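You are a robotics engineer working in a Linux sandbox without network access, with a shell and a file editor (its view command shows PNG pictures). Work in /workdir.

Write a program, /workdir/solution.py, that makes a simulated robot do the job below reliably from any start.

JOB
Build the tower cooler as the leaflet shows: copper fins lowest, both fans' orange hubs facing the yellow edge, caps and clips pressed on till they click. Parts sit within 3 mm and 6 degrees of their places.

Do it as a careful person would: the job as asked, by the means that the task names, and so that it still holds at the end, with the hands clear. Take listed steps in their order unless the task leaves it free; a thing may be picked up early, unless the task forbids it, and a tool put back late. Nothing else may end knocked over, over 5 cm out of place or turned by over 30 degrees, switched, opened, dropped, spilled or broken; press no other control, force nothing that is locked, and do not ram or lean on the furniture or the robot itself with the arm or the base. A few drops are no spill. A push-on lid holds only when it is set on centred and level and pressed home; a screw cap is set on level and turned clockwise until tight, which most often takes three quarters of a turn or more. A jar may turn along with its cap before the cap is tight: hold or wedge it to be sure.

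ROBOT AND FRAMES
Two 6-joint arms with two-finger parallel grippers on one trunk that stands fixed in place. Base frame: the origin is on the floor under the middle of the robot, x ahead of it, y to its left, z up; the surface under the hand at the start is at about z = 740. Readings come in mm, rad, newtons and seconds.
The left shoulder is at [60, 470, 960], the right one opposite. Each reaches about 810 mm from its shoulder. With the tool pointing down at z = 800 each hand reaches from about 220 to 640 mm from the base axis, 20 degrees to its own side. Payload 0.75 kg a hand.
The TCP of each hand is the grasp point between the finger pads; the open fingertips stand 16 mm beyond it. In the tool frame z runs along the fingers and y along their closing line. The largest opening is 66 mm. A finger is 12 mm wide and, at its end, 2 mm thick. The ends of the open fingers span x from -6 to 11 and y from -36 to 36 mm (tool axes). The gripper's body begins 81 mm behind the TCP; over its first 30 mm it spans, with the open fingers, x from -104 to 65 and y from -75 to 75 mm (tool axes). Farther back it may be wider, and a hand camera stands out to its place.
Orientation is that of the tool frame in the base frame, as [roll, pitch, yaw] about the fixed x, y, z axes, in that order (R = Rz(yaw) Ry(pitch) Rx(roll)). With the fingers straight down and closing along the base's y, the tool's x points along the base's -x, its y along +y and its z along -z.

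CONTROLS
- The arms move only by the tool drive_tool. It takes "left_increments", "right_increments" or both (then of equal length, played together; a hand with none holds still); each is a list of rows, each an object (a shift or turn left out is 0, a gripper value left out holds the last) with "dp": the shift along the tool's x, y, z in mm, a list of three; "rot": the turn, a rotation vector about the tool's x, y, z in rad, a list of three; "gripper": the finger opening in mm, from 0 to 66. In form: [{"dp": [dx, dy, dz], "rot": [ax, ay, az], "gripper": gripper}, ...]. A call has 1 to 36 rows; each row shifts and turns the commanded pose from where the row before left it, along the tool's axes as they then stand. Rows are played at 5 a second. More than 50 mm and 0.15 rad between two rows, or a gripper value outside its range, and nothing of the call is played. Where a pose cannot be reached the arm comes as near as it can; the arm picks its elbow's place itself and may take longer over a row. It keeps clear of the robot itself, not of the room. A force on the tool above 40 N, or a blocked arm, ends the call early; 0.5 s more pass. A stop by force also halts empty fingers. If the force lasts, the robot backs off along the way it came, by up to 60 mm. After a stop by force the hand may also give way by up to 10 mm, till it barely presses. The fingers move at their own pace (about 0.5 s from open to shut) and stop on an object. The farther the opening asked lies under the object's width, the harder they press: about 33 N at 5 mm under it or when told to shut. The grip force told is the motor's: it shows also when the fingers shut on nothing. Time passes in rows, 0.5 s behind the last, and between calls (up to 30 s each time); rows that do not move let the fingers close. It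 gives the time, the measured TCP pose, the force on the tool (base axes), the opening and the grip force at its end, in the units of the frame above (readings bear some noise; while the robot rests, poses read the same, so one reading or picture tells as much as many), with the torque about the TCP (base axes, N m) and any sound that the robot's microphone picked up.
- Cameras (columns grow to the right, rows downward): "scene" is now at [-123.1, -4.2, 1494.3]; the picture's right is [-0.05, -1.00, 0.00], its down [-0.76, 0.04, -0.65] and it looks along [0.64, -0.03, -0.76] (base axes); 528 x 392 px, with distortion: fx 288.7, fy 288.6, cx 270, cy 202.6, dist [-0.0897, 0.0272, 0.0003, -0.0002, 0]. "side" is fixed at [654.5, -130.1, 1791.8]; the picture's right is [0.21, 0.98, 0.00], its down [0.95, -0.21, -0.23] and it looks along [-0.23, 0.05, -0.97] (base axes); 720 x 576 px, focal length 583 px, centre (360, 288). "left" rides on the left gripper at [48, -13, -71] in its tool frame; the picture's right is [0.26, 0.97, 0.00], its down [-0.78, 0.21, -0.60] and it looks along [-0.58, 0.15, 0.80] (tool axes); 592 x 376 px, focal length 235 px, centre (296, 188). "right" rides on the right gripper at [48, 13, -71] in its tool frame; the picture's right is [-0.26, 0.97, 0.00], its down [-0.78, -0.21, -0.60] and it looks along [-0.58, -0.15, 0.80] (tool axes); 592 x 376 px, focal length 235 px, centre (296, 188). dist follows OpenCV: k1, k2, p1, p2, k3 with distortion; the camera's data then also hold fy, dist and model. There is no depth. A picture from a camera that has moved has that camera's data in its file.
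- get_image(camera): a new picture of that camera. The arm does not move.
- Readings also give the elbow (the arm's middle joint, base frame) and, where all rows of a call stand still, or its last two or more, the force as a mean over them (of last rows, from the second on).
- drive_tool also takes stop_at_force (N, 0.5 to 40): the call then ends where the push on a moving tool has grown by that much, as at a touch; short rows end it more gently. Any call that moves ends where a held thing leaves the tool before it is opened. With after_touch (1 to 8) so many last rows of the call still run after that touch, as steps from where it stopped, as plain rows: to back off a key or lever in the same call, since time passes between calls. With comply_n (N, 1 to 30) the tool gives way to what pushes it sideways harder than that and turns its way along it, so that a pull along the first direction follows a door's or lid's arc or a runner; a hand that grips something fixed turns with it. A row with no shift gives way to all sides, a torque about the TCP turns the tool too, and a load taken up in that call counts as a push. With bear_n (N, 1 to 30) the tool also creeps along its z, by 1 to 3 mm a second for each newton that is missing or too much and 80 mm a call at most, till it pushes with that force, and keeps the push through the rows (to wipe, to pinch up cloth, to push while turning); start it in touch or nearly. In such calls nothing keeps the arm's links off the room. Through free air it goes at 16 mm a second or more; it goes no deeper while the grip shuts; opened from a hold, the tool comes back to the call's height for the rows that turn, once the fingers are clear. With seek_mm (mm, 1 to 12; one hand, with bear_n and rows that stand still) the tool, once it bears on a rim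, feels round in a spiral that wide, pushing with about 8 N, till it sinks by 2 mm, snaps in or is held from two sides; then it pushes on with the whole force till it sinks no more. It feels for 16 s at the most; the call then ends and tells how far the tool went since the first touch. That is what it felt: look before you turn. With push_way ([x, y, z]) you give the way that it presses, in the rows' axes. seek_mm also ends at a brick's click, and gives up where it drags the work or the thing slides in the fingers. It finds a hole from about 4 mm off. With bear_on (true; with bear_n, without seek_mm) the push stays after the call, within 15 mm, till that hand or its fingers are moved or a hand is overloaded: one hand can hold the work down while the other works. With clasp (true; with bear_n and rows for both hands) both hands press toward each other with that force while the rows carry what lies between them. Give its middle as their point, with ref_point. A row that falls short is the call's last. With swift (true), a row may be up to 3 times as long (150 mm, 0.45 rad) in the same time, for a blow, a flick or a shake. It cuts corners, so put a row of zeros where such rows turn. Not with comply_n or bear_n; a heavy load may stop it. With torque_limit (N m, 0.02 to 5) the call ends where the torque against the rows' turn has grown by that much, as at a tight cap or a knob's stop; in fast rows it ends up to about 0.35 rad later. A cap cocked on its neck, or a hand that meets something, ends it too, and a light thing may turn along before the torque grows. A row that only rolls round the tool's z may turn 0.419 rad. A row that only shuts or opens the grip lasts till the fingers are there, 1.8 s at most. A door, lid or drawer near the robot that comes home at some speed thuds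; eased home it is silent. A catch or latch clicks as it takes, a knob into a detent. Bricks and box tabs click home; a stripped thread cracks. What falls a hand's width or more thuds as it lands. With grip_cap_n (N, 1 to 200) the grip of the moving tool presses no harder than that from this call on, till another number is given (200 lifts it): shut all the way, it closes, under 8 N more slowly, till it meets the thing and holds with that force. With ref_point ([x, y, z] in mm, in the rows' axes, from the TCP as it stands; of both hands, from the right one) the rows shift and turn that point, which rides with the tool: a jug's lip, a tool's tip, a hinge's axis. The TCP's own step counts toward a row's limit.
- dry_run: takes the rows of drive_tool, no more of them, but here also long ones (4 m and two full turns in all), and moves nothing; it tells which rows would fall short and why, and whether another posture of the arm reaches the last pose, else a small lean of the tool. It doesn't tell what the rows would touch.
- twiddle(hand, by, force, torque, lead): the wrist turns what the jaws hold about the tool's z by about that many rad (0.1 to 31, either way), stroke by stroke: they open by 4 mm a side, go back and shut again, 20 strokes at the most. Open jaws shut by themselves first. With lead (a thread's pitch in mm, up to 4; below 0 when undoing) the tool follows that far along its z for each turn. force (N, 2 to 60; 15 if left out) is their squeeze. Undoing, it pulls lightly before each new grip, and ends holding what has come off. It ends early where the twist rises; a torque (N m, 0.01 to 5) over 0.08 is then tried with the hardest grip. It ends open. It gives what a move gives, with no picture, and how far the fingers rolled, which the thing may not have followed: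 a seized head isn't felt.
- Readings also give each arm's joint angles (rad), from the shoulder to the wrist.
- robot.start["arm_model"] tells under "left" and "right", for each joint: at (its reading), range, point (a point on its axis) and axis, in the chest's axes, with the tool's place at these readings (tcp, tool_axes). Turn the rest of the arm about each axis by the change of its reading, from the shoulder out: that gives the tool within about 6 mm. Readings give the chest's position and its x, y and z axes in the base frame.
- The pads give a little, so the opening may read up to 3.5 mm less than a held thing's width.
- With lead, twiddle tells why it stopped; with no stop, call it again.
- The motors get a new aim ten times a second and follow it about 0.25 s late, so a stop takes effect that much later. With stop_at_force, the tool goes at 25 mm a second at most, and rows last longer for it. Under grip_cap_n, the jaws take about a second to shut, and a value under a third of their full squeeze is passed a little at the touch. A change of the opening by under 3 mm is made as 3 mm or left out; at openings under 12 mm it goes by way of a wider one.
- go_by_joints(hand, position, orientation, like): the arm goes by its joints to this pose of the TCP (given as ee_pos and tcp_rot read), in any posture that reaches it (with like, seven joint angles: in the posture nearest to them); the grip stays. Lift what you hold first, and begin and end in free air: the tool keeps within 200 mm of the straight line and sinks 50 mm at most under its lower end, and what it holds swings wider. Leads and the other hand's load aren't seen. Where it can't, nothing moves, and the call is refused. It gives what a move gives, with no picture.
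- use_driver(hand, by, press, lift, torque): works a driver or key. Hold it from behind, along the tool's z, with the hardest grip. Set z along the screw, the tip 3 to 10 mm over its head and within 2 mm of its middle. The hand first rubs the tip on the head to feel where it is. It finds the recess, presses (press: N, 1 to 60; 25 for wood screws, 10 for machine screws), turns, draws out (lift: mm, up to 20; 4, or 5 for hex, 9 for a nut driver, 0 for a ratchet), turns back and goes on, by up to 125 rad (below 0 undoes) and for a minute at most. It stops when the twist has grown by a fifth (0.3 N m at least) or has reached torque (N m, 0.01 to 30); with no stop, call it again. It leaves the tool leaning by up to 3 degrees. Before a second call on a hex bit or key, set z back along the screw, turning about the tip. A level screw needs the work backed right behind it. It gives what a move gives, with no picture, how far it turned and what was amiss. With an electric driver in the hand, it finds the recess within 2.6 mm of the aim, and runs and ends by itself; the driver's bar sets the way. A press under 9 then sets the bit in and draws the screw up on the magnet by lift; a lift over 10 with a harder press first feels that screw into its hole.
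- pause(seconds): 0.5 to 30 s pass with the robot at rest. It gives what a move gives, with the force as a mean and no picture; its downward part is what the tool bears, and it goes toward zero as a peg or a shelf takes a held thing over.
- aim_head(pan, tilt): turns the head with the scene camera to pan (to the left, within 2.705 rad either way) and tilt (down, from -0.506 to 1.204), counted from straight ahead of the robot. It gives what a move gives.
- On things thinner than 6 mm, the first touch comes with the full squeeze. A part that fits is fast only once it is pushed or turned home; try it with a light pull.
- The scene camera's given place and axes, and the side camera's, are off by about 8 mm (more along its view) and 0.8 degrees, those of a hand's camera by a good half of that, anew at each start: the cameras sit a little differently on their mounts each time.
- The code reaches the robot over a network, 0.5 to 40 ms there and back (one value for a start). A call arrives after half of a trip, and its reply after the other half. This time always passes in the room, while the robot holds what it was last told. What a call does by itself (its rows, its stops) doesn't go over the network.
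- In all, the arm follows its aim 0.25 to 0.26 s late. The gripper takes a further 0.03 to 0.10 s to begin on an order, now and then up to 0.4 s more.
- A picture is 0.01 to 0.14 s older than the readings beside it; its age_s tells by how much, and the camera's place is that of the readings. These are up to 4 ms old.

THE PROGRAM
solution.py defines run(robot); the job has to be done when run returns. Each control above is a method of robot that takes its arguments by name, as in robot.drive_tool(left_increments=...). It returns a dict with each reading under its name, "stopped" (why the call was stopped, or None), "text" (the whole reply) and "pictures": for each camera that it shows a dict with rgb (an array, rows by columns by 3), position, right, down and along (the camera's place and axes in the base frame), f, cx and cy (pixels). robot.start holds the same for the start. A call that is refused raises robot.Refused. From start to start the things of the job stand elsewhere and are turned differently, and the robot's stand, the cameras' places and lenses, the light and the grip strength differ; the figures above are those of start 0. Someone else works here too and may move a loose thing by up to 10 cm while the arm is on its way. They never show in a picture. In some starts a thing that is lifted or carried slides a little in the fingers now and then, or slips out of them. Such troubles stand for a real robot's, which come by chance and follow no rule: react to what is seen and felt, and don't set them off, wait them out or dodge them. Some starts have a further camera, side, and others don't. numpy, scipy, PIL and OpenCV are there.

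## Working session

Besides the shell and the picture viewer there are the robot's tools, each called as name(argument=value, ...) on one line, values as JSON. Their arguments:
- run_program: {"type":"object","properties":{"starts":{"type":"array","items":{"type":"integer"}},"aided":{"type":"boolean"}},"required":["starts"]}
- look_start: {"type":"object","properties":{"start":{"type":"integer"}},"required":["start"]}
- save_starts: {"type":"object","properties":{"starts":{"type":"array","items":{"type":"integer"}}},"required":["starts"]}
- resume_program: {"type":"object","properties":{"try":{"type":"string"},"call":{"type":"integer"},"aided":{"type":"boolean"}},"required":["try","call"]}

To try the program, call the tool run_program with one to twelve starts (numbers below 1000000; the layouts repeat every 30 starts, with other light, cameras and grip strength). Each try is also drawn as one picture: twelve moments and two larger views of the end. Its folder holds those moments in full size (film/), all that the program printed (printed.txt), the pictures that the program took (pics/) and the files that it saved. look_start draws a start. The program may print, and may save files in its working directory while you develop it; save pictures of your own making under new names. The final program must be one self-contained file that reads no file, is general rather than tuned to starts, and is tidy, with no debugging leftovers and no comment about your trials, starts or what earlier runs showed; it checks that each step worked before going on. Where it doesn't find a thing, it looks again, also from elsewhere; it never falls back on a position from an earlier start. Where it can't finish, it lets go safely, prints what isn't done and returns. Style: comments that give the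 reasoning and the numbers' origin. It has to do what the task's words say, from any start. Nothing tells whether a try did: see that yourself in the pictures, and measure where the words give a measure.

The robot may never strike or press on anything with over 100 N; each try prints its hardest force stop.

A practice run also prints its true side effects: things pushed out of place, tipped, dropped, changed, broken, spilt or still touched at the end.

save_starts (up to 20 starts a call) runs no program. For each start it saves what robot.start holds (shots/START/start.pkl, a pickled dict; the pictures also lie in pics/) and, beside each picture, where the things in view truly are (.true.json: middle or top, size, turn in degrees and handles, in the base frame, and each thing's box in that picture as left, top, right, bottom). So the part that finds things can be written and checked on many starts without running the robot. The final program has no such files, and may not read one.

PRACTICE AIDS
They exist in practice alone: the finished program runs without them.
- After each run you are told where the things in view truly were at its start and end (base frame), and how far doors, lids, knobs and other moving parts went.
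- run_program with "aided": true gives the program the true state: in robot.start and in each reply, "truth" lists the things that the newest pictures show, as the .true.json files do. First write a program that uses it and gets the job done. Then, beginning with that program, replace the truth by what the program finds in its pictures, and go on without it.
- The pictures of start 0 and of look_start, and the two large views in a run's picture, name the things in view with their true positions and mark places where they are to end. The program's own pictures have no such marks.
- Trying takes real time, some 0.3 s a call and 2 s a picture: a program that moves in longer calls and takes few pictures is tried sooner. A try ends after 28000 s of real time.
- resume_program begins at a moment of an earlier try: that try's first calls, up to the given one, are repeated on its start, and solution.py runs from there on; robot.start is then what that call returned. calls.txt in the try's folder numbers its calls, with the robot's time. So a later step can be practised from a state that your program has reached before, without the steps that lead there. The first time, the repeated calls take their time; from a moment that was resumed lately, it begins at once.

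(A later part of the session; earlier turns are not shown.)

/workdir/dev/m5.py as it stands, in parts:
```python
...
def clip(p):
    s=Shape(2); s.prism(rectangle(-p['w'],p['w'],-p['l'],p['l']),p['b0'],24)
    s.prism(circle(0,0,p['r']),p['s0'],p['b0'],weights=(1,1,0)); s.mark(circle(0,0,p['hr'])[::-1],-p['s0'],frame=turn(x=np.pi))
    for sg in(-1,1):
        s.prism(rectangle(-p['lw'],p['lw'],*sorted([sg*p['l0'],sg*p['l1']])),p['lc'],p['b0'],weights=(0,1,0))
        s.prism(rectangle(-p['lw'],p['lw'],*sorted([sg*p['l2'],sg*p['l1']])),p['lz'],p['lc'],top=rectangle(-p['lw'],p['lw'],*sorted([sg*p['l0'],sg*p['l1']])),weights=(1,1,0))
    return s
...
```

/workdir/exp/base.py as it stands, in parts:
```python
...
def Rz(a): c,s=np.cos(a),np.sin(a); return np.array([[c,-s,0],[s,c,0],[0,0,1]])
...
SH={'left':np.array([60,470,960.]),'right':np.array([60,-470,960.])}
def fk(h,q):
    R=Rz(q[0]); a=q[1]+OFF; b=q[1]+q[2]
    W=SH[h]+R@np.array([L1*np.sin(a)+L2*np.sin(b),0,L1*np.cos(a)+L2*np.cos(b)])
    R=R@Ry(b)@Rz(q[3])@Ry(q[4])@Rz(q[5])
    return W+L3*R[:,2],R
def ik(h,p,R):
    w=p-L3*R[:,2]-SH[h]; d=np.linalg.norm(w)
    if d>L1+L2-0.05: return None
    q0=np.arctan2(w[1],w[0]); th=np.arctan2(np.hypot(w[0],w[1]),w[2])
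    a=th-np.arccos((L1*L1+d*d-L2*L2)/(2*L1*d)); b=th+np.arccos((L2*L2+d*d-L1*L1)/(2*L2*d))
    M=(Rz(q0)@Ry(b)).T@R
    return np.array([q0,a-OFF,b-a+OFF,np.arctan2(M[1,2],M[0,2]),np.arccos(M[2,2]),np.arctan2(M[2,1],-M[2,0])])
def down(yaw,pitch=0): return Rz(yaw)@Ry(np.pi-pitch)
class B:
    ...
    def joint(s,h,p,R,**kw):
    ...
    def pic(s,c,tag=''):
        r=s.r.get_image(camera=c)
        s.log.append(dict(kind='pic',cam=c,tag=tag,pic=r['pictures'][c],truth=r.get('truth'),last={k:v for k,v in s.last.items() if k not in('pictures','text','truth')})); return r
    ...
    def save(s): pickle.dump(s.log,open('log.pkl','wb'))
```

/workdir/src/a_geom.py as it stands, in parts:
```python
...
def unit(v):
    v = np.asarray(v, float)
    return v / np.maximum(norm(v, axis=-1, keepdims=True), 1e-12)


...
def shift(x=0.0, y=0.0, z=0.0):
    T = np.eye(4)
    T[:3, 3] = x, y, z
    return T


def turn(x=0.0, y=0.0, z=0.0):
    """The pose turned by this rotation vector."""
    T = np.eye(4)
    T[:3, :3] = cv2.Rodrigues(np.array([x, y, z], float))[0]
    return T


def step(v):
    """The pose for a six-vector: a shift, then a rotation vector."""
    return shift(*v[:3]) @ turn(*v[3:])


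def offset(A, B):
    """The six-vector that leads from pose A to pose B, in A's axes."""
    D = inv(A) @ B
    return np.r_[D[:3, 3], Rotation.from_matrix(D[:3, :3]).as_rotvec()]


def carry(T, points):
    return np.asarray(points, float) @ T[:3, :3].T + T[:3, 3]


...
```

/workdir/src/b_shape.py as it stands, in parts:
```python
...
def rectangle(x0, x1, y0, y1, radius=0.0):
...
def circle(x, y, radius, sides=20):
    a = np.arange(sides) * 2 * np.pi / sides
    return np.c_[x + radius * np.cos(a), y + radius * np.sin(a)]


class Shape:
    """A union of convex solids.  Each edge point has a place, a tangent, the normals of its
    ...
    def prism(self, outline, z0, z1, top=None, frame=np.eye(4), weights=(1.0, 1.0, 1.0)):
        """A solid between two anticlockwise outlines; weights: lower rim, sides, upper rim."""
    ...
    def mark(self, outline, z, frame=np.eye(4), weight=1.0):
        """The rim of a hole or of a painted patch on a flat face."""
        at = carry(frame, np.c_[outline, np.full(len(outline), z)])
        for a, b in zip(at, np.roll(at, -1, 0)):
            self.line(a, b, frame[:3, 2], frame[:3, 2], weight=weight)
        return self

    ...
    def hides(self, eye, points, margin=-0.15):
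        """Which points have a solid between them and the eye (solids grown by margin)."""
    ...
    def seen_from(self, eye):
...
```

View /workdir/v/m3.png

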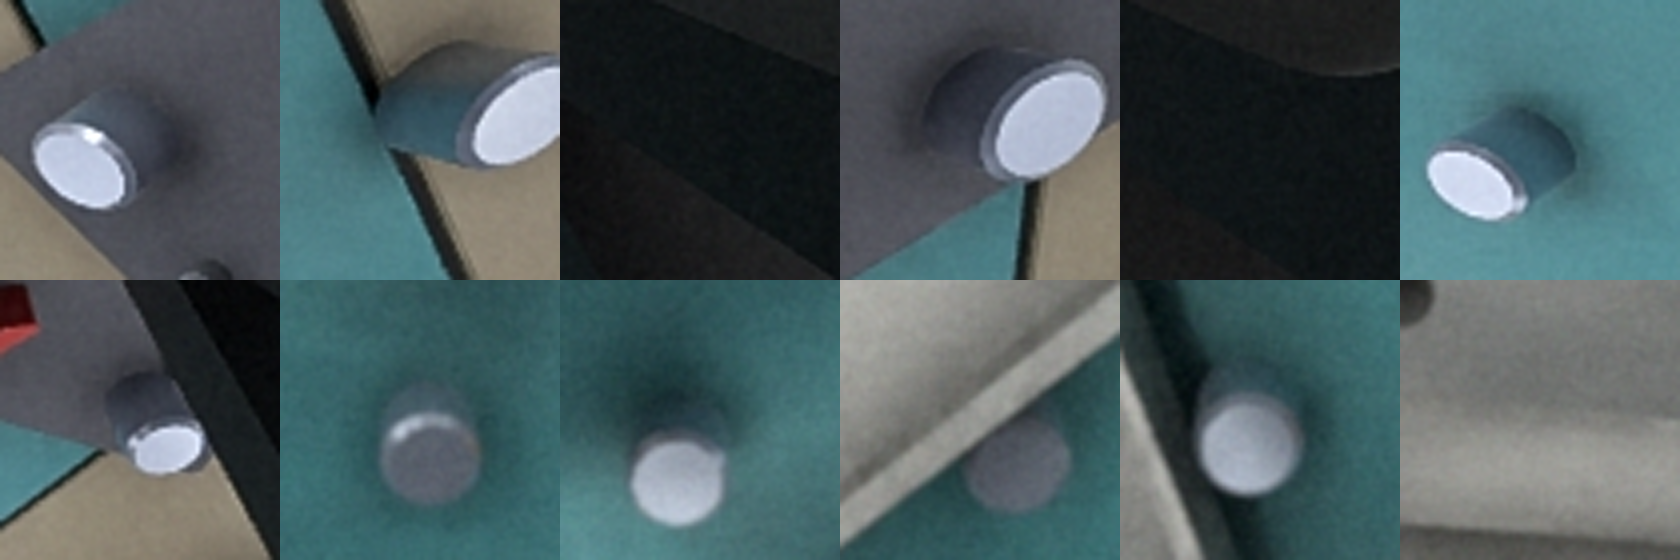

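```bash
cd /workdir
cat > src/c_parts.py <<'EOF'
# ======================================================================================
# The parts.  Sizes were measured with the hand cameras.  Each origin is the middle of the
# underside; x is the plates' long way, and the yellow edge and the hubs face -y.
# ======================================================================================
PIPES = [(-17.0, -12.0), (17.0, -12.0), (-17.0, 12.0), (17.0, 12.0)]   # these take the caps
POSTS = [(-34.0, 0.0), (34.0, 0.0)]                                    # these take the clips
ROD_TOP = 112.0
BLOCK_TOP = 28.0        # the cradle sits on the core's copper block
CRADLE_DECK = 16.0      # the fin packs sit on the cradle's deck
POCKET_FLOOR = 9.5
POCKET_Y = 35.0
PLATE = 8.0             # thickness of a fin pack and of the cover
FAN_FACE = shift(z=40) @ turn(x=90 * DEG)


def drilled(shape, z):
    for x, y in PIPES + POSTS:
        shape.mark(circle(x, y, 3.25, 12), z, weight=1.3)
    return shape


def core_shape():
    s = Shape(3.0).prism(rectangle(-64.8, 64.8, -55.1, 55.1), 0, 15.6, weights=(0.4, 0.4, 1))
    s.mark(rectangle(-60.4, 60.4, -55.3, -47.7), 16.1)
    s.prism(rectangle(-39.6, 39.6, -19.3, 19.3), 15.6, 28.3, weights=(0.3, 0.3, 1))
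    for x0, x1 in ((-59.8, -41), (41, 59.8)):
        s.prism(rectangle(x0, x1, -11.8, 11.8), 15.6, 23.3, weights=(0, 0, 0.6))
    for x, y in PIPES + POSTS:
        s.prism(circle(x, y, 2.95, 12), 28.3, ROD_TOP - 2.2, weights=(0.5, 1, 0))
        s.prism(circle(x, y, 2.95, 12), ROD_TOP - 2.2, ROD_TOP, circle(x, y, 1.7, 12))
    return s


def cradle_shape():
    s = Shape(3.0).prism(rectangle(-44.1, 44.1, -51, 51), 0, POCKET_FLOOR, weights=(0.6, 0.6, 0))
    s.prism(rectangle(-44.1, 44.1, -22.1, 22.1), POCKET_FLOOR, CRADLE_DECK, weights=(0.3, 0, 1))
    for flip in (np.eye(4), turn(z=np.pi)):
        for wall, rim in (((-44.1, 44.1, 48.1, 51), (-44.1, 44.1, 50.6, 51)),
                          ((40.5, 44.1, 22.1, 48.1), (43.7, 44.1, 22.1, 48.1)),
                          ((-44.1, -40.5, 22.1, 48.1), (-44.1, -43.7, 22.1, 48.1))):
            s.prism(rectangle(*wall), POCKET_FLOOR, 18, frame=flip, weights=(0, 0, 0))
            s.prism(rectangle(*wall), 18, 20.5, rectangle(*rim), flip, weights=(0.4, 0, 0.4))
    return drilled(s, CRADLE_DECK)


def plate_shape(corner):
    return drilled(Shape().prism(rectangle(-40.05, 40.05, -22.05, 22.05, corner), 0, PLATE, weights=(0.5, 0.3, 1)), PLATE)


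def fan_shape():
    s = Shape().prism(rectangle(-40, 40, -40, 40, 4), -12.5, 12.5, frame=FAN_FACE)
    for face in (FAN_FACE, FAN_FACE @ turn(y=np.pi)):
        s.mark(circle(0, 0, 38, 40), 12.5, face, 0.5)
    return s.mark(circle(0, 0, 13, 24), 12.5, FAN_FACE)


def clip_shape():
    s = Shape(2.0).prism(rectangle(-5, 5, -51.5, 51.5), 16, 24)
    s.prism(circle(0, 0, 6), 0, 16, weights=(1, 1, 0))
    for flip in (np.eye(4), turn(z=np.pi)):
        s.prism(rectangle(-4.5, 4.5, 48.2, 51.5), 6, 16, frame=flip, weights=(0, 1, 0))
        s.prism(rectangle(-4.5, 4.5, 50.8, 51.5), 1, 6, rectangle(-4.5, 4.5, 48.2, 51.5), flip, (0.6, 0.6, 0))
    return s


def cap_shape():
    """The sides mirror whatever is around, so the flat top counts most."""
    s = Shape(1.2).prism(circle(0, 0, 6, 24), 0, 11, weights=(0.4, 0.6, 0))
    return s.prism(circle(0, 0, 6, 24), 11, 12, circle(0, 0, 5, 24), weights=(0.6, 0, 1))


SHAPES = {"core": core_shape(), "cradle": cradle_shape(), "copper": plate_shape(2.3), "aluminium": plate_shape(2.3),
          "cover": plate_shape(4.0), "fan": fan_shape(), "clip": clip_shape(), "cap": cap_shape()}

# The fingers are wedges that toe in by 6 degrees, so they hold with their tips.  The middle
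# of the tips' edge lies beside the TCP.
TIP = np.array([3.6, 0.0, 15.4])


def finger_shape(opening):
    s = Shape(3.0)
    for side in (-1, 1):
        def section(x0, x1, y0, y1):
            return rectangle(x0, x1, *sorted([side * (opening / 2 + y0), side * (opening / 2 + y1)]))
        s.prism(section(-28.4, 12.9, 5.7, 25.8), -55, 0, section(-4.95, 4.95, -0.07, 1.8),
                shift(*TIP) @ turn(y=-0.057), (0, 1, 1))
        s.prism(section(-16, 29.2, 5.7, 36), -48.6, -37.6, section(-14, 21.2, 5.7, 25), weights=(0, 0, 0))
        s.prism(section(-18, 29.2, 5.7, 36), -64.6, -48.6, weights=(0, 0, 0))
    return s


EOF
cat > src/d_picture.py <<'EOF'
# ======================================================================================
# Pictures: a shape's pose is found by laying its edges on the picture's edges.
# ======================================================================================
class Fit:
    """A pose, how well the picture pins it down (information matrix, in its own axes), the
    share of its visible edges that were found, and how much edge was visible."""

    def __init__(self, pose, info, share, seen):
        self.pose, self.info, self.share, self.seen = pose, info, share, seen


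class Picture:
    """A hand camera's picture.  Poses go in and out in the frame in which `camera` is given."""

    def __init__(self, data, camera):
        self.rgb = np.asarray(data["rgb"])
        self.focal = float(data["f"])
        self.centre = np.array([data["cx"], data["cy"]], float) - 0.5
        self.size = np.array(self.rgb.shape[1::-1])
        self.camera = camera
        self.image = cv2.GaussianBlur(self.rgb.astype(np.float32), (0, 0), 0.6)
        self.blind = np.zeros(self.rgb.shape[:2], np.uint8)
        self.slopes = [cv2.Sobel(self.image, -1, *d) / 8 for d in ((1, 0), (0, 1))]
        # Most of a picture is plain, so the median slope measures the grain.
        self.faint = max(4.0, 3.5 * float(np.median(norm(self.slopes[0][::3, ::3], axis=2))))
        self.edge_maps = None

    @property
    def eye(self):
        return self.camera[:3, 3]

    def project(self, points):
        X = (np.asarray(points, float) - self.eye) @ self.camera[:3, :3]
        return X[..., :2] / np.maximum(X[..., 2:], 1.0) * self.focal + self.centre

    def on_plane(self, pixels, z):
        """Where the rays through these pixels meet the level z."""
        p = (np.asarray(pixels, float) - self.centre) / self.focal
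        rays = np.concatenate([p, np.ones_like(p[..., :1])], -1) @ self.camera[:3, :3].T
        return self.eye + rays * (z - self.eye[2]) / np.minimum(rays[..., 2:], -1e-3)

    def at(self, layer, pixels):
        p = np.clip(np.rint(pixels), 0, self.size - 1).astype(int)
        return layer[p[..., 1], p[..., 0]]

    def shows(self, pixels):
        return ((pixels > 2) & (pixels < self.size - 3)).all(-1) & (self.at(self.blind, pixels) == 0)

    def outline(self, shape, pose, grow=0):
        """A mask of where a shape appears."""
        mask = np.zeros_like(self.blind)
        for _, _, corners in shape.solids:
            X = carry(pose, corners)
            X = X[(X - self.eye) @ self.camera[:3, 2] > 2]
            if len(X) > 2:
                hull = cv2.convexHull(np.rint(np.clip(self.project(X), -2e4, 2e4)).astype(np.int32))
                cv2.fillConvexPoly(mask, hull, 1)
        return cv2.dilate(mask, np.ones((2 * grow + 1,) * 2, np.uint8))

    def edges_of(self, shape, pose, screens=(), whole=False):
        """The shape's edge points that face the camera and aren't behind a screen (shape, pose);
        unless whole, only those in the clear part of the picture."""
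        e = shape.seen_from(carry(inv(pose), self.eye))
        if not whole:
            e = e[self.shows(self.project(carry(pose, e[:, :3])))]
        for other, other_pose in screens:
            back = inv(other_pose)
            e = e[~other.hides(carry(back, self.eye), carry(back @ pose, e[:, :3]), 0.6)]
        return e

    def linearise(self, e, pose):
        """Pixels, normals, and the pixels' motion along the normals per motion of the pose."""
        T = inv(self.camera) @ pose
        X = carry(T, e[:, :3])
        X[:, 2] = np.maximum(X[:, 2], 1.0)
        pixels = self.project(carry(pose, e[:, :3]))
        along = unit(self.project(carry(pose, e[:, :3] + 0.1 * e[:, 3:6])) - pixels)
        normals = np.c_[along[:, 1], -along[:, 0]]
        g = self.focal / X[:, 2:] * np.c_[normals, -(normals * X[:, :2]).sum(1) / X[:, 2]] @ T[:3, :3]
        return pixels, normals, np.c_[g, np.cross(e[:, :3], g)]

    def edges_near(self, pixels, normals, reach):
        """Offsets and merits of the three strongest colour steps along each normal."""
        s = np.arange(-reach - 1, reach + 1.01, 0.5)
        line = pixels[:, None] + normals[:, None] * s[:, None]
        beside = np.c_[-normals[:, 1], normals[:, 0]][:, None]
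        profile = sum(cv2.remap(self.image, (line + a * beside).astype(np.float32), None, cv2.INTER_LINEAR,
                                borderMode=cv2.BORDER_REPLICATE) for a in (-1.2, 0, 1.2)) / 3
        slope = norm(profile[:, 2:] - profile[:, :-2], axis=2)
        a, b, c = slope[:, :-2], slope[:, 1:-1], slope[:, 2:]
        peaks = np.where((b > a) & (b >= c), b, 0)
        places = s[2:-2] + np.clip(0.25 * (a - c) / np.minimum(a - 2 * b + c, -1e-6), -0.25, 0.25)
        best = np.argsort(-peaks, 1)[:, :3]
        peaks = np.take_along_axis(peaks, best, 1)
        merit = peaks ** 3 / (peaks ** 3 + self.faint ** 3) * np.sqrt(peaks / (peaks[:, :1] + 1e-6))
        return np.take_along_axis(places, best, 1), merit

    def fit(self, shape, pose, spread, reaches=(4, 2.5, 1.5), screens=(), expected=None):
        """Refine a pose.  `spread` is how far it may lie from `expected` (six deviations or an
        information matrix).  Each edge point is drawn to the steps near it, ever more choosily."""
        prior = np.diag(np.asarray(spread, float) ** -2) if np.ndim(spread) == 1 else spread
        expected = pose if expected is None else expected
        for reach in reaches:
            e = self.edges_of(shape, pose, screens)
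            if len(e) < 8:
                return Fit(pose, np.zeros((6, 6)), 0.0, 0.0)
            pixels, normals, J = self.linearise(e, pose)
            places, merit = self.edges_near(pixels, normals, reach)
            x, x0 = np.zeros(6), offset(expected, pose)
            for width in np.geomspace(0.6 * reach, 0.3 * reach, 6):
                pull = merit * np.exp(-0.5 * ((places - (J @ x)[:, None]) / width) ** 2)
                total = pull.sum(1)
                # Neighbouring points err alike, so each counts as if it were off by twice the width.
                weight = e[:, 13] * total / (total + 0.2) / (2 * width) ** 2
                info = J.T @ (J * weight[:, None])
                x = np.linalg.solve(info + prior, J.T @ (weight * (pull * places).sum(1) / (total + 1e-9)) - prior @ x0)
            pose = pose @ step(x)
        found = (merit * np.exp(-0.5 * ((places - (J @ x)[:, None]) / 0.8) ** 2)).max(1)
        return Fit(pose, info, float(found @ e[:, 13] / e[:, 13].sum()), float(e[:, 13].sum()))

    def maps(self):
        """For eight directions: how clearly an edge with that normal passes near each pixel."""
        if self.edge_maps is None:
            gx, gy = self.slopes
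            xx, xy, yy = (gx * gx).sum(2), (gx * gy).sum(2), (gy * gy).sum(2)
            self.edge_maps = []
            for a in np.arange(8) * np.pi / 8:
                energy = np.cos(a) ** 2 * xx + np.sin(2 * a) * xy + np.sin(a) ** 2 * yy
                clear = energy / (energy + (1.3 * self.faint) ** 2) * (energy / (xx + yy + 1e-3)) ** 3
                clear = cv2.dilate(clear.astype(np.float32), np.ones((2, 2), np.uint8), anchor=(0, 0))
                self.edge_maps.append(cv2.GaussianBlur(clear, (0, 0), 0.9))
            self.edge_maps = np.array(self.edge_maps)
        return self.edge_maps

    def search(self, shape, poses, reach, screens=(), keep=3):
        """Slide each of the poses level, up to `reach` either way; the best few, best first."""
        maps, found = self.maps(), []
        for pose in poses:
            e = self.edges_of(shape, pose, screens, whole=True)
            if len(e) < 8:
                continue
            e = e[::len(e) // 140 + 1]
            _, normals, _ = self.linearise(e, pose)
            way = np.rint(np.arctan2(normals[:, 1], normals[:, 0]) * 8 / np.pi).astype(int) % 8
            pitch = 1.6 * norm(pose[:3, 3] - self.eye) / self.focal
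            ticks = np.arange(-int(reach / pitch), int(reach / pitch) + 1) * pitch
            slides = np.stack(np.meshgrid(ticks, ticks, [0.0]), -1).reshape(-1, 3)
            pixels = self.project(carry(pose, e[:, :3]) + slides[:, None])
            p = np.clip(np.rint(pixels - 0.5), 0, self.size - 1).astype(int)
            # A point out of sight neither proves nor disproves the pose.
            scores = np.where(self.shows(pixels), maps[way, p[..., 1], p[..., 0]], 0.25) @ e[:, 13] / e[:, 13].sum()
            for _ in range(2):
                i = scores.argmax()
                found.append((scores[i], shift(*slides[i]) @ pose))
                scores[norm(slides - slides[i], axis=1) < 2.5 * pitch] = -1
        found.sort(key=lambda item: -item[0])
        return [pose for _, pose in found[:keep]]

    def find(self, shape, poses, reach, spread, screens=(), keep=3):
        """Search, refine the best few, and take the one that shows most edge."""
        fits = [self.fit(shape, pose, spread, screens=screens) for pose in self.search(shape, poses, reach, screens, keep)]
        return max(fits, key=lambda f: f.share * f.seen ** 0.3, default=Fit(poses[0], np.zeros((6, 6)), 0.0, 0.0))


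def camera_mount(data, opening, nominal):
    """The camera's true pose in the tool frame, from where the dark fingers appear.  The mount
    is off by about 4.5 mm and 0.45 degrees, which is much for a grasp."""
    picture, fingers = Picture(data, nominal), finger_shape(opening)

    def outline_at(pose):
        eye = carry(inv(pose), picture.eye)
        e = picture.edges_of(fingers, pose)
        sides = [((eye - e[:, :3]) * e[:, k:k + 3]).sum(1) > 0 for k in (6, 9)]
        return e[sides[0] != sides[1]]

    pose = np.eye(4)
    bright = cv2.GaussianBlur(np.log(picture.image.sum(2) + 30), (0, 0), 1.5)
    for reach, pitch in ((15, 1.5), (3, 0.6)):
        e = outline_at(pose)
        _, normals, J = picture.linearise(e, pose)
        outward = 2 * pitch * normals * np.sign((J[:, :3] * (e[:, 6:9] + e[:, 9:12])).sum(1))[:, None]
        ticks = np.arange(-reach, reach + 0.01, pitch)
        slides = np.stack(np.meshgrid(ticks, ticks, ticks), -1).reshape(-1, 3)
        pixels = picture.project(carry(pose, e[:, :3]) + slides[:, None])
        contrast = np.clip(picture.at(bright, pixels + outward) - picture.at(bright, pixels - outward), -0.5, 0.7)
        pose = shift(*slides[contrast.mean(1).argmax()]) @ pose
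    rim = Shape()
    rim.edges = outline_at(pose)
    fit = picture.fit(rim, pose, (5, 5, 5, 0.006, 0.006, 0.006), expected=np.eye(4))
    return inv(fit.pose) @ nominal, fit.share


EOF
cat > exp/e5.py <<'EOF'
def run(robot):
    b=B(robot); rng=np.random.default_rng(int(robot.start['left_ee_pos'][0]*10))
    for h in ('left','right'):
        b.log.append(dict(kind='pic',cam=h,tag='start',pic=robot.start['pictures'][h],truth=robot.start['truth'],last={k:v for k,v in robot.start.items() if k not in('pictures','text','truth')}))
    for h,o in (('left','right'),('right','left')):
        b.joint(o,[250,SH[o][1],1000],down(0),say=False)
        r=b.pic('side','side'); T=[t for t in r['truth'] if (('fin' in t['name'] or 'core' in t['name']) if h=='left' else t['name'] in('cooler core','fan cradle','top cover'))]
        n=0
        for it in range(300):
            t=T[rng.integers(len(T))]; c=np.array(t['centre']); d=c[:2]-SH[h][:2]; az=np.arctan2(d[1],d[0])
            pitch=0 if rng.random()<.65 else rng.uniform(-.1,.55); roll=rng.uniform(-2.7,2.7)
            R=down(az,pitch)@Rz(roll)
            hgt=rng.uniform(890,930)
            ray=R@np.array([-0.3,0,0.95]); p=c-ray*((hgt+71*np.cos(pitch)-c[2])/-ray[2])-R@np.array([48,0,-71])
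            q=ik(h,p,R)
            if q is None or p[2]<885 or p[0]>560 or q[2]<0.6 or abs(q[5])>2.9: continue
            s=rng.choice([-1,1],6); dq=np.array([.025,.025,.03,.04,.04,.05])*s
            b.joint(h,*fk(h,q-dq),say=False)
            for k in (1,-1):
                if k<0: b.joint(h,*fk(h,q+dq),say=False)
                b.joint(h,*fk(h,q),say=False,still=2); b.pic(h,'cal'); b.log[-1].update(s=s*k,q=q,name=t['name'])
            n+=1
            if n>=12: break
    b.save()
EOF
cat exp/base.py exp/e5.py > solution.py
```

```text
(no output)
```

run_program(starts=[0,6,16,24], aided=true)

```text
start 0: the program ran to its end; ended at 170 s after 148 calls; force stops 0; side effects: none; picture: runs/007_start0/film.png
truly, at the start (base frame, mm): cooler core middle [403.0, -77.0, 796.0], turned -84.0 degrees; fan cradle middle [518.0, -254.0, 751.0], turned -66.0 degrees; copper fin pack middle [432.0, 110.0, 759.0], turned -79.0 degrees; copper fin pack middle [485.0, 231.0, 759.0], turned -79.0 degrees; aluminium fin pack middle [338.0, 202.0, 759.0], turned -79.0 degrees; aluminium fin pack middle [506.0, 125.0, 759.0], turned -79.0 degrees; aluminium fin pack middle [359.0, 96.0, 759.0], turned -79.0 degrees; aluminium fin pack middle [411.0, 216.0, 759.0], turned -79.0 degrees; top cover middle [566.0, -87.0, 744.0], turned 158.0 degrees; cooler fan middle [311.0, -354.0, 780.0], turned -81.0 degrees; cooler fan middle [697.0, -383.0, 780.0], turned -149.0 degrees; pipe cap middle [460.0, -477.0, 754.0], turned -30.0 degrees; pipe cap middle [699.0, -233.0, 746.0], turned 47.0 degrees; pipe cap middle [387.0, -494.0, 746.0], turned -125.0 degrees; pipe cap middle [360.0, -434.0, 746.0], turned -169.0 degrees; fan clip middle [461.0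, -392.0, 754.0], turned 172.0 degrees
truly, at the end (base frame, mm): cooler core middle [403.0, -77.0, 796.0], turned -84.0 degrees; fan cradle middle [518.0, -254.0, 751.0], turned -66.0 degrees; copper fin pack middle [432.0, 110.0, 759.0], turned -79.0 degrees; copper fin pack middle [485.0, 231.0, 759.0], turned -79.0 degrees; aluminium fin pack middle [338.0, 202.0, 759.0], turned -79.0 degrees; aluminium fin pack middle [506.0, 125.0, 759.0], turned -79.0 degrees; aluminium fin pack middle [359.0, 96.0, 759.0], turned -79.0 degrees; aluminium fin pack middle [411.0, 216.0, 759.0], turned -79.0 degrees; top cover middle [566.0, -87.0, 744.0], turned 158.0 degrees; cooler fan middle [311.0, -354.0, 780.0], turned -81.0 degrees; cooler fan middle [697.0, -383.0, 780.0], turned -149.0 degrees; pipe cap middle [460.0, -477.0, 754.0], turned -30.0 degrees; pipe cap middle [699.0, -233.0, 746.0], turned 47.0 degrees; pipe cap middle [387.0, -494.0, 746.0], turned -125.0 degrees; pipe cap middle [360.0, -434.0, 746.0], turned -169.0 degrees; fan clip middle [461.0, -392.0, 754.0], turned 172.0 degrees

start 6: the program ran to its end; ended at 152 s after 148 calls; force stops 0; side effects: none; picture: runs/007_start6/film.png
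truly, at the start (base frame, mm): cooler core middle [439.0, 14.0, 796.0], turned 80.0 degrees; fan cradle middle [419.0, -142.0, 751.0], turned -96.0 degrees; copper fin pack middle [545.0, 190.0, 759.0], turned -73.0 degrees; copper fin pack middle [585.0, 315.0, 759.0], turned -73.0 degrees; aluminium fin pack middle [441.0, 271.0, 759.0], turned -73.0 degrees; aluminium fin pack middle [616.0, 212.0, 759.0], turned -73.0 degrees; aluminium fin pack middle [473.0, 168.0, 759.0], turned -73.0 degrees; aluminium fin pack middle [513.0, 293.0, 759.0], turned -73.0 degrees; top cover middle [594.0, 48.0, 744.0], turned -30.0 degrees; cooler fan middle [554.0, -203.0, 780.0], turned -101.0 degrees; cooler fan middle [650.0, -189.0, 780.0], turned 124.0 degrees; pipe cap middle [302.0, -39.0, 746.0], turned -46.0 degrees; pipe cap middle [634.0, -103.0, 746.0], turned 31.0 degrees; pipe cap middle [341.0, 51.0, 746.0], turned -31.0 degrees; pipe cap middle [697.0, -268.0, 746.0], turned 132.0 degrees; fan clip middle [349.0, -356.0, 746.0], turned 70.0 degrees
truly, at the end (base frame, mm): cooler core middle [439.0, 14.0, 796.0], turned 80.0 degrees; fan cradle middle [419.0, -142.0, 751.0], turned -96.0 degrees; copper fin pack middle [545.0, 190.0, 759.0], turned -73.0 degrees; copper fin pack middle [585.0, 315.0, 759.0], turned -73.0 degrees; aluminium fin pack middle [441.0, 271.0, 759.0], turned -73.0 degrees; aluminium fin pack middle [616.0, 212.0, 759.0], turned -73.0 degrees; aluminium fin pack middle [473.0, 168.0, 759.0], turned -73.0 degrees; aluminium fin pack middle [513.0, 293.0, 759.0], turned -73.0 degrees; top cover middle [594.0, 48.0, 744.0], turned -30.0 degrees; cooler fan middle [554.0, -203.0, 780.0], turned -101.0 degrees; cooler fan middle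 [650.0, -189.0, 780.0], turned 124.0 degrees; pipe cap middle [302.0, -39.0, 746.0], turned -46.0 degrees; pipe cap middle [634.0, -103.0, 746.0], turned 31.0 degrees; pipe cap middle [341.0, 51.0, 746.0], turned -31.0 degrees; pipe cap middle [697.0, -268.0, 746.0], turned 132.0 degrees; fan clip middle [349.0, -356.0, 746.0], turned 70.0 degrees

start 16: the program ran to its end; ended at 153 s after 148 calls; force stops 0; side effects: none; picture: runs/007_start16/film.png
truly, at the start (base frame, mm): cooler core middle [365.0, -26.0, 796.0], turned 139.0 degrees; fan cradle middle [328.0, -188.0, 751.0], turned 11.0 degrees; copper fin pack middle [464.0, 168.0, 759.0], turned -81.0 degrees; copper fin pack middle [520.0, 287.0, 759.0], turned -81.0 degrees; aluminium fin pack middle [372.0, 263.0, 759.0], turned -81.0 degrees; aluminium fin pack middle [538.0, 180.0, 759.0], turned -81.0 degrees; aluminium fin pack middle [390.0, 156.0, 759.0], turned -81.0 degrees; aluminium fin pack middle [446.0, 275.0, 759.0], turned -81.0 degrees; top cover middle [454.0, -160.0, 744.0], turned -178.0 degrees; cooler fan middle [552.0, -277.0, 780.0], turned -43.0 degrees; cooler fan middle [537.0, 56.0, 780.0], turned -23.0 degrees; pipe cap middle [608.0, -162.0, 746.0], turned -162.0 degrees; pipe cap middle [535.0, -387.0, 746.0], turned 173.0 degrees; pipe cap middle [559.0, -192.0, 746.0], turned -54.0 degrees; pipe cap middle [319.0, -342.0, 754.0], turned 65.0 degrees; fan clip middle [395.0, -340.0, 754.0], turned -79.0 degrees
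truly, at the end (base frame, mm): cooler core middle [365.0, -26.0, 796.0], turned 139.0 degrees; fan cradle middle [328.0, -188.0, 751.0], turned 11.0 degrees; copper fin pack middle [464.0, 168.0, 759.0], turned -81.0 degrees; copper fin pack middle [520.0, 287.0, 759.0], turned -81.0 degrees; aluminium fin pack middle [372.0, 263.0, 759.0], turned -81.0 degrees; aluminium fin pack middle [538.0, 180.0, 759.0], turned -81.0 degrees; aluminium fin pack middle [390.0, 156.0, 759.0], turned -81.0 degrees; aluminium fin pack middle [446.0, 275.0, 759.0], turned -81.0 degrees; top cover middle [454.0, -160.0, 744.0], turned -178.0 degrees; cooler fan middle [552.0, -277.0, 780.0], turned -43.0 degrees; cooler fan middle [537.0, 56.0, 780.0], turned -23.0 degrees; pipe cap middle [608.0, -162.0, 746.0], turned -162.0 degrees; pipe cap middle [535.0, -387.0, 746.0], turned 173.0 degrees; pipe cap middle [559.0, -192.0, 746.0], turned -54.0 degrees; pipe cap middle [319.0, -342.0, 754.0], turned 65.0 degrees; fan clip middle [395.0, -340.0, 754.0], turned -79.0 degrees

start 24: the program ran to its end; ended at 158 s after 149 calls; force stops 0; side effects: none; picture: runs/007_start24/film.png
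truly, at the start (base frame, mm): cooler core middle [452.0, 4.0, 796.0], turned -93.0 degrees; fan cradle middle [412.0, -133.0, 751.0], turned -87.0 degrees; copper fin pack middle [388.0, 203.0, 759.0], turned -76.0 degrees; copper fin pack middle [434.0, 326.0, 759.0], turned -76.0 degrees; aluminium fin pack middle [289.0, 290.0, 759.0], turned -76.0 degrees; aluminium fin pack middle [460.0, 221.0, 759.0], turned -76.0 degrees; aluminium fin pack middle [315.0, 185.0, 759.0], turned -76.0 degrees; aluminium fin pack middle [361.0, 308.0, 759.0], turned -76.0 degrees; top cover middle [557.0, -33.0, 744.0], turned -93.0 degrees; cooler fan middle [305.0, 17.0, 780.0], turned -139.0 degrees; cooler fan middle [531.0, -146.0, 780.0], turned -23.0 degrees; pipe cap middle [368.0, -224.0, 754.0], turned -165.0 degrees; pipe cap middle [332.0, -58.0, 746.0], turned -164.0 degrees; pipe cap middle [602.0, -310.0, 746.0], turned -112.0 degrees; pipe cap middle [604.0, -95.0, 746.0], turned 13.0 degrees; fan clip middle [536.0, -254.0, 746.0], turned -159.0 degrees
truly, at the end (base frame, mm): cooler core middle [452.0, 4.0, 796.0], turned -93.0 degrees; fan cradle middle [412.0, -133.0, 751.0], turned -87.0 degrees; copper fin pack middle [388.0, 203.0, 759.0], turned -76.0 degrees; copper fin pack middle [434.0, 326.0, 759.0], turned -76.0 degrees; aluminium fin pack middle [289.0, 290.0, 759.0], turned -76.0 degrees; aluminium fin pack middle [460.0, 221.0, 759.0], turned -76.0 degrees; aluminium fin pack middle [315.0, 185.0, 759.0], turned -76.0 degrees; aluminium fin pack middle [361.0, 308.0, 759.0], turned -76.0 degrees; top cover middle [557.0, -33.0, 744.0], turned -93.0 degrees; cooler fan middle [305.0, 17.0, 780.0], turned -139.0 degrees; cooler fan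 middle [531.0, -146.0, 780.0], turned -23.0 degrees; pipe cap middle [368.0, -224.0, 754.0], turned -165.0 degrees; pipe cap middle [332.0, -58.0, 746.0], turned -164.0 degrees; pipe cap middle [602.0, -310.0, 746.0], turned -112.0 degrees; pipe cap middle [604.0, -95.0, 746.0], turned 13.0 degrees; fan clip middle [536.0, -254.0, 746.0], turned -159.0 degrees
```

```bash
cd /workdir; ls runs; df -h . | tail -1
```

```text
003_start0
004_start0
005_start19
006_start0
007_start0
007_start16
007_start24
007_start6
/dev/vda        252G  1.9G   80G   3% /
```

```bash
cd /workdir && ls -R src exp dev | head -60 && cat exp/base.py && cat exp/e5.py
```

```text
dev:
lg.py
m1.py
m2.py
m3.py
m4.py
m5.py
m6.py
meas.py
mont.py

exp:
base.py
e2.py
e3.py
e4.py
e5.py

src:
a_geom.py
b_shape.py
c_parts.py
d_picture.py
import numpy as np, pickle, time
from scipy.spatial.transform import Rotation as Rot
np.set_printoptions(precision=2,suppress=True,linewidth=200)
def Rx(a): c,s=np.cos(a),np.sin(a); return np.array([[1,0,0],[0,c,-s],[0,s,c]])
def Ry(a): c,s=np.cos(a),np.sin(a); return np.array([[c,0,s],[0,1,0],[-s,0,c]])
def Rz(a): c,s=np.cos(a),np.sin(a); return np.array([[c,-s,0],[s,c,0],[0,0,1]])
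def Rv(v): return Rot.from_rotvec(v).as_matrix()
def logR(R): return Rot.from_matrix(R).as_rotvec()
def Rm(rpy): return Rot.from_euler('xyz',rpy).as_matrix()
def wrap(a): return (a+np.pi)%(2*np.pi)-np.pi
L1,L2,L3,OFF=305.85,300.0,199.75,0.19596
SH={'left':np.array([60,470,960.]),'right':np.array([60,-470,960.])}
def fk(h,q):
    R=Rz(q[0]); a=q[1]+OFF; b=q[1]+q[2]
    W=SH[h]+R@np.array([L1*np.sin(a)+L2*np.sin(b),0,L1*np.cos(a)+L2*np.cos(b)])
    R=R@Ry(b)@Rz(q[3])@Ry(q[4])@Rz(q[5])
    return W+L3*R[:,2],R
def ik(h,p,R):
    w=p-L3*R[:,2]-SH[h]; d=np.linalg.norm(w)
    if d>L1+L2-0.05: return None
    q0=np.arctan2(w[1],w[0]); th=np.arctan2(np.hypot(w[0],w[1]),w[2])
    a=th-np.arccos((L1*L1+d*d-L2*L2)/(2*L1*d)); b=th+np.arccos((L2*L2+d*d-L1*L1)/(2*L2*d))
    M=(Rz(q0)@Ry(b)).T@R
    return np.array([q0,a-OFF,b-a+OFF,np.arctan2(M[1,2],M[0,2]),np.arccos(M[2,2]),np.arctan2(M[2,1],-M[2,0])])
def down(yaw,pitch=0): return Rz(yaw)@Ry(np.pi-pitch)
class B:
    def __init__(s,robot):
        s.r=robot; s.last=robot.start; s.log=[]; s.cmd={h:s.pose(h) for h in SH}
    def pose(s,h): return np.array(s.last[h+'_ee_pos']),Rm(s.last[h+'_tcp_rot'])
    def q(s,h):
        q=np.array(s.last[h+'_joint angles'])[[0,1,3,4,5,6]]
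        return q*(np.array([-1,1,1,-1,1,-1]) if h=='left' else 1)
    def play(s,h,poses,g=None,still=0,say=True,**kw):
        p0,R0=s.cmd[h]; rows=[]
        for p,R in poses:
            row={'dp':[float(x) for x in R0.T@(p-p0)],'rot':[float(x) for x in logR(R0.T@R)]}
            if g is not None: row['gripper']=g
            rows.append(row); p0,R0=p,R
        rows+=[{}]*still
        s.last=s.r.drive_tool(**{h+'_increments':rows},**kw); s.cmd[h]=(p0,R0)
        p1,R1=s.pose(h)
        extra=[l for l in s.last['text'].split('\n') if not l.startswith(('left_','right_','chest','head','clock','truth','left joints','right joints'))]
        if say: print(h,'cmd',p0,'err',(p1-p0).round(1),np.degrees(logR(R1@R0.T)).round(2),s.last['stopped'],s.last[h+'_force'],s.last[h+'_gripper_width'],extra if extra else '')
        s.log.append(dict(kind='move',h=h,cmd=(p0,R0),**{k:v for k,v in s.last.items() if k not in('pictures','text')}))
    def line(s,h,p,R=None,step=35,**kw):
        p0,R0=s.cmd[h]; p=np.array(p,float); R=R0 if R is None else R
        rv=logR(R0.T@R); n=int(max(1,np.ceil(np.linalg.norm(p-p0)/step),np.ceil(np.linalg.norm(rv)/0.14)))
        s.play(h,[(p0+(p-p0)*i/n,R0@Rv(rv*i/n)) for i in range(1,n+1)],**kw)
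    def joint(s,h,p,R,**kw):
        q0=ik(h,*s.cmd[h]); q1=ik(h,np.array(p,float),R)
        if q1 is None or abs(q1[5])>3.04: print('UNREACHABLE',p,q1); return False
        for n in range(1,100):
            P=[fk(h,q0+(q1-q0)*i/n) for i in range(n+1)]
            if all(np.linalg.norm(a[0]-b[0])<40 and np.linalg.norm(logR(a[1].T@b[1]))<0.14 for a,b in zip(P,P[1:])): break
        P=P[1:]
        while len(P)>34: s.play(h,P[:34],say=False); P=P[34:]
        s.play(h,P,**kw); return True
    def pic(s,c,tag=''):
        r=s.r.get_image(camera=c)
        s.log.append(dict(kind='pic',cam=c,tag=tag,pic=r['pictures'][c],truth=r.get('truth'),last={k:v for k,v in s.last.items() if k not in('pictures','text','truth')})); return r
    def view(s,h,target,dist,yaw,pitch=0,pix=(296,110),tag='',g=None):
        R=down(yaw,pitch); sg=1 if h=='right' else -1
        Rc=np.array([[-0.26*sg,0.97,0],[-0.78,-0.21*sg,-0.6],[-0.58,-0.15*sg,0.8]]).T
        d=Rc@np.array([(pix[0]-296)/235,(pix[1]-188)/235,1]); d/=np.linalg.norm(d)
        p=np.array(target)-R@(np.array([48,13*sg,-71])+dist*d)
        if s.joint(h,p,R,g=g): s.pic(h,tag)
    def save(s): pickle.dump(s.log,open('log.pkl','wb'))
def run(robot):
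    b=B(robot); rng=np.random.default_rng(int(robot.start['left_ee_pos'][0]*10))
    for h in ('left','right'):
        b.log.append(dict(kind='pic',cam=h,tag='start',pic=robot.start['pictures'][h],truth=robot.start['truth'],last={k:v for k,v in robot.start.items() if k not in('pictures','text','truth')}))
    for h,o in (('left','right'),('right','left')):
        b.joint(o,[250,SH[o][1],1000],down(0),say=False)
        r=b.pic('side','side'); T=[t for t in r['truth'] if (('fin' in t['name'] or 'core' in t['name']) if h=='left' else t['name'] in('cooler core','fan cradle','top cover'))]
        n=0
        for it in range(300):
            t=T[rng.integers(len(T))]; c=np.array(t['centre']); d=c[:2]-SH[h][:2]; az=np.arctan2(d[1],d[0])
            pitch=0 if rng.random()<.65 else rng.uniform(-.1,.55); roll=rng.uniform(-2.7,2.7)
            R=down(az,pitch)@Rz(roll)
            hgt=rng.uniform(890,930)
            ray=R@np.array([-0.3,0,0.95]); p=c-ray*((hgt+71*np.cos(pitch)-c[2])/-ray[2])-R@np.array([48,0,-71])
            q=ik(h,p,R)
            if q is None or p[2]<885 or p[0]>560 or q[2]<0.6 or abs(q[5])>2.9: continue
            s=rng.choice([-1,1],6); dq=np.array([.025,.025,.03,.04,.04,.05])*s
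            b.joint(h,*fk(h,q-dq),say=False)
            for k in (1,-1):
                if k<0: b.joint(h,*fk(h,q+dq),say=False)
                b.joint(h,*fk(h,q),say=False,still=2); b.pic(h,'cal'); b.log[-1].update(s=s*k,q=q,name=t['name'])
            n+=1
            if n>=12: break
    b.save()
```

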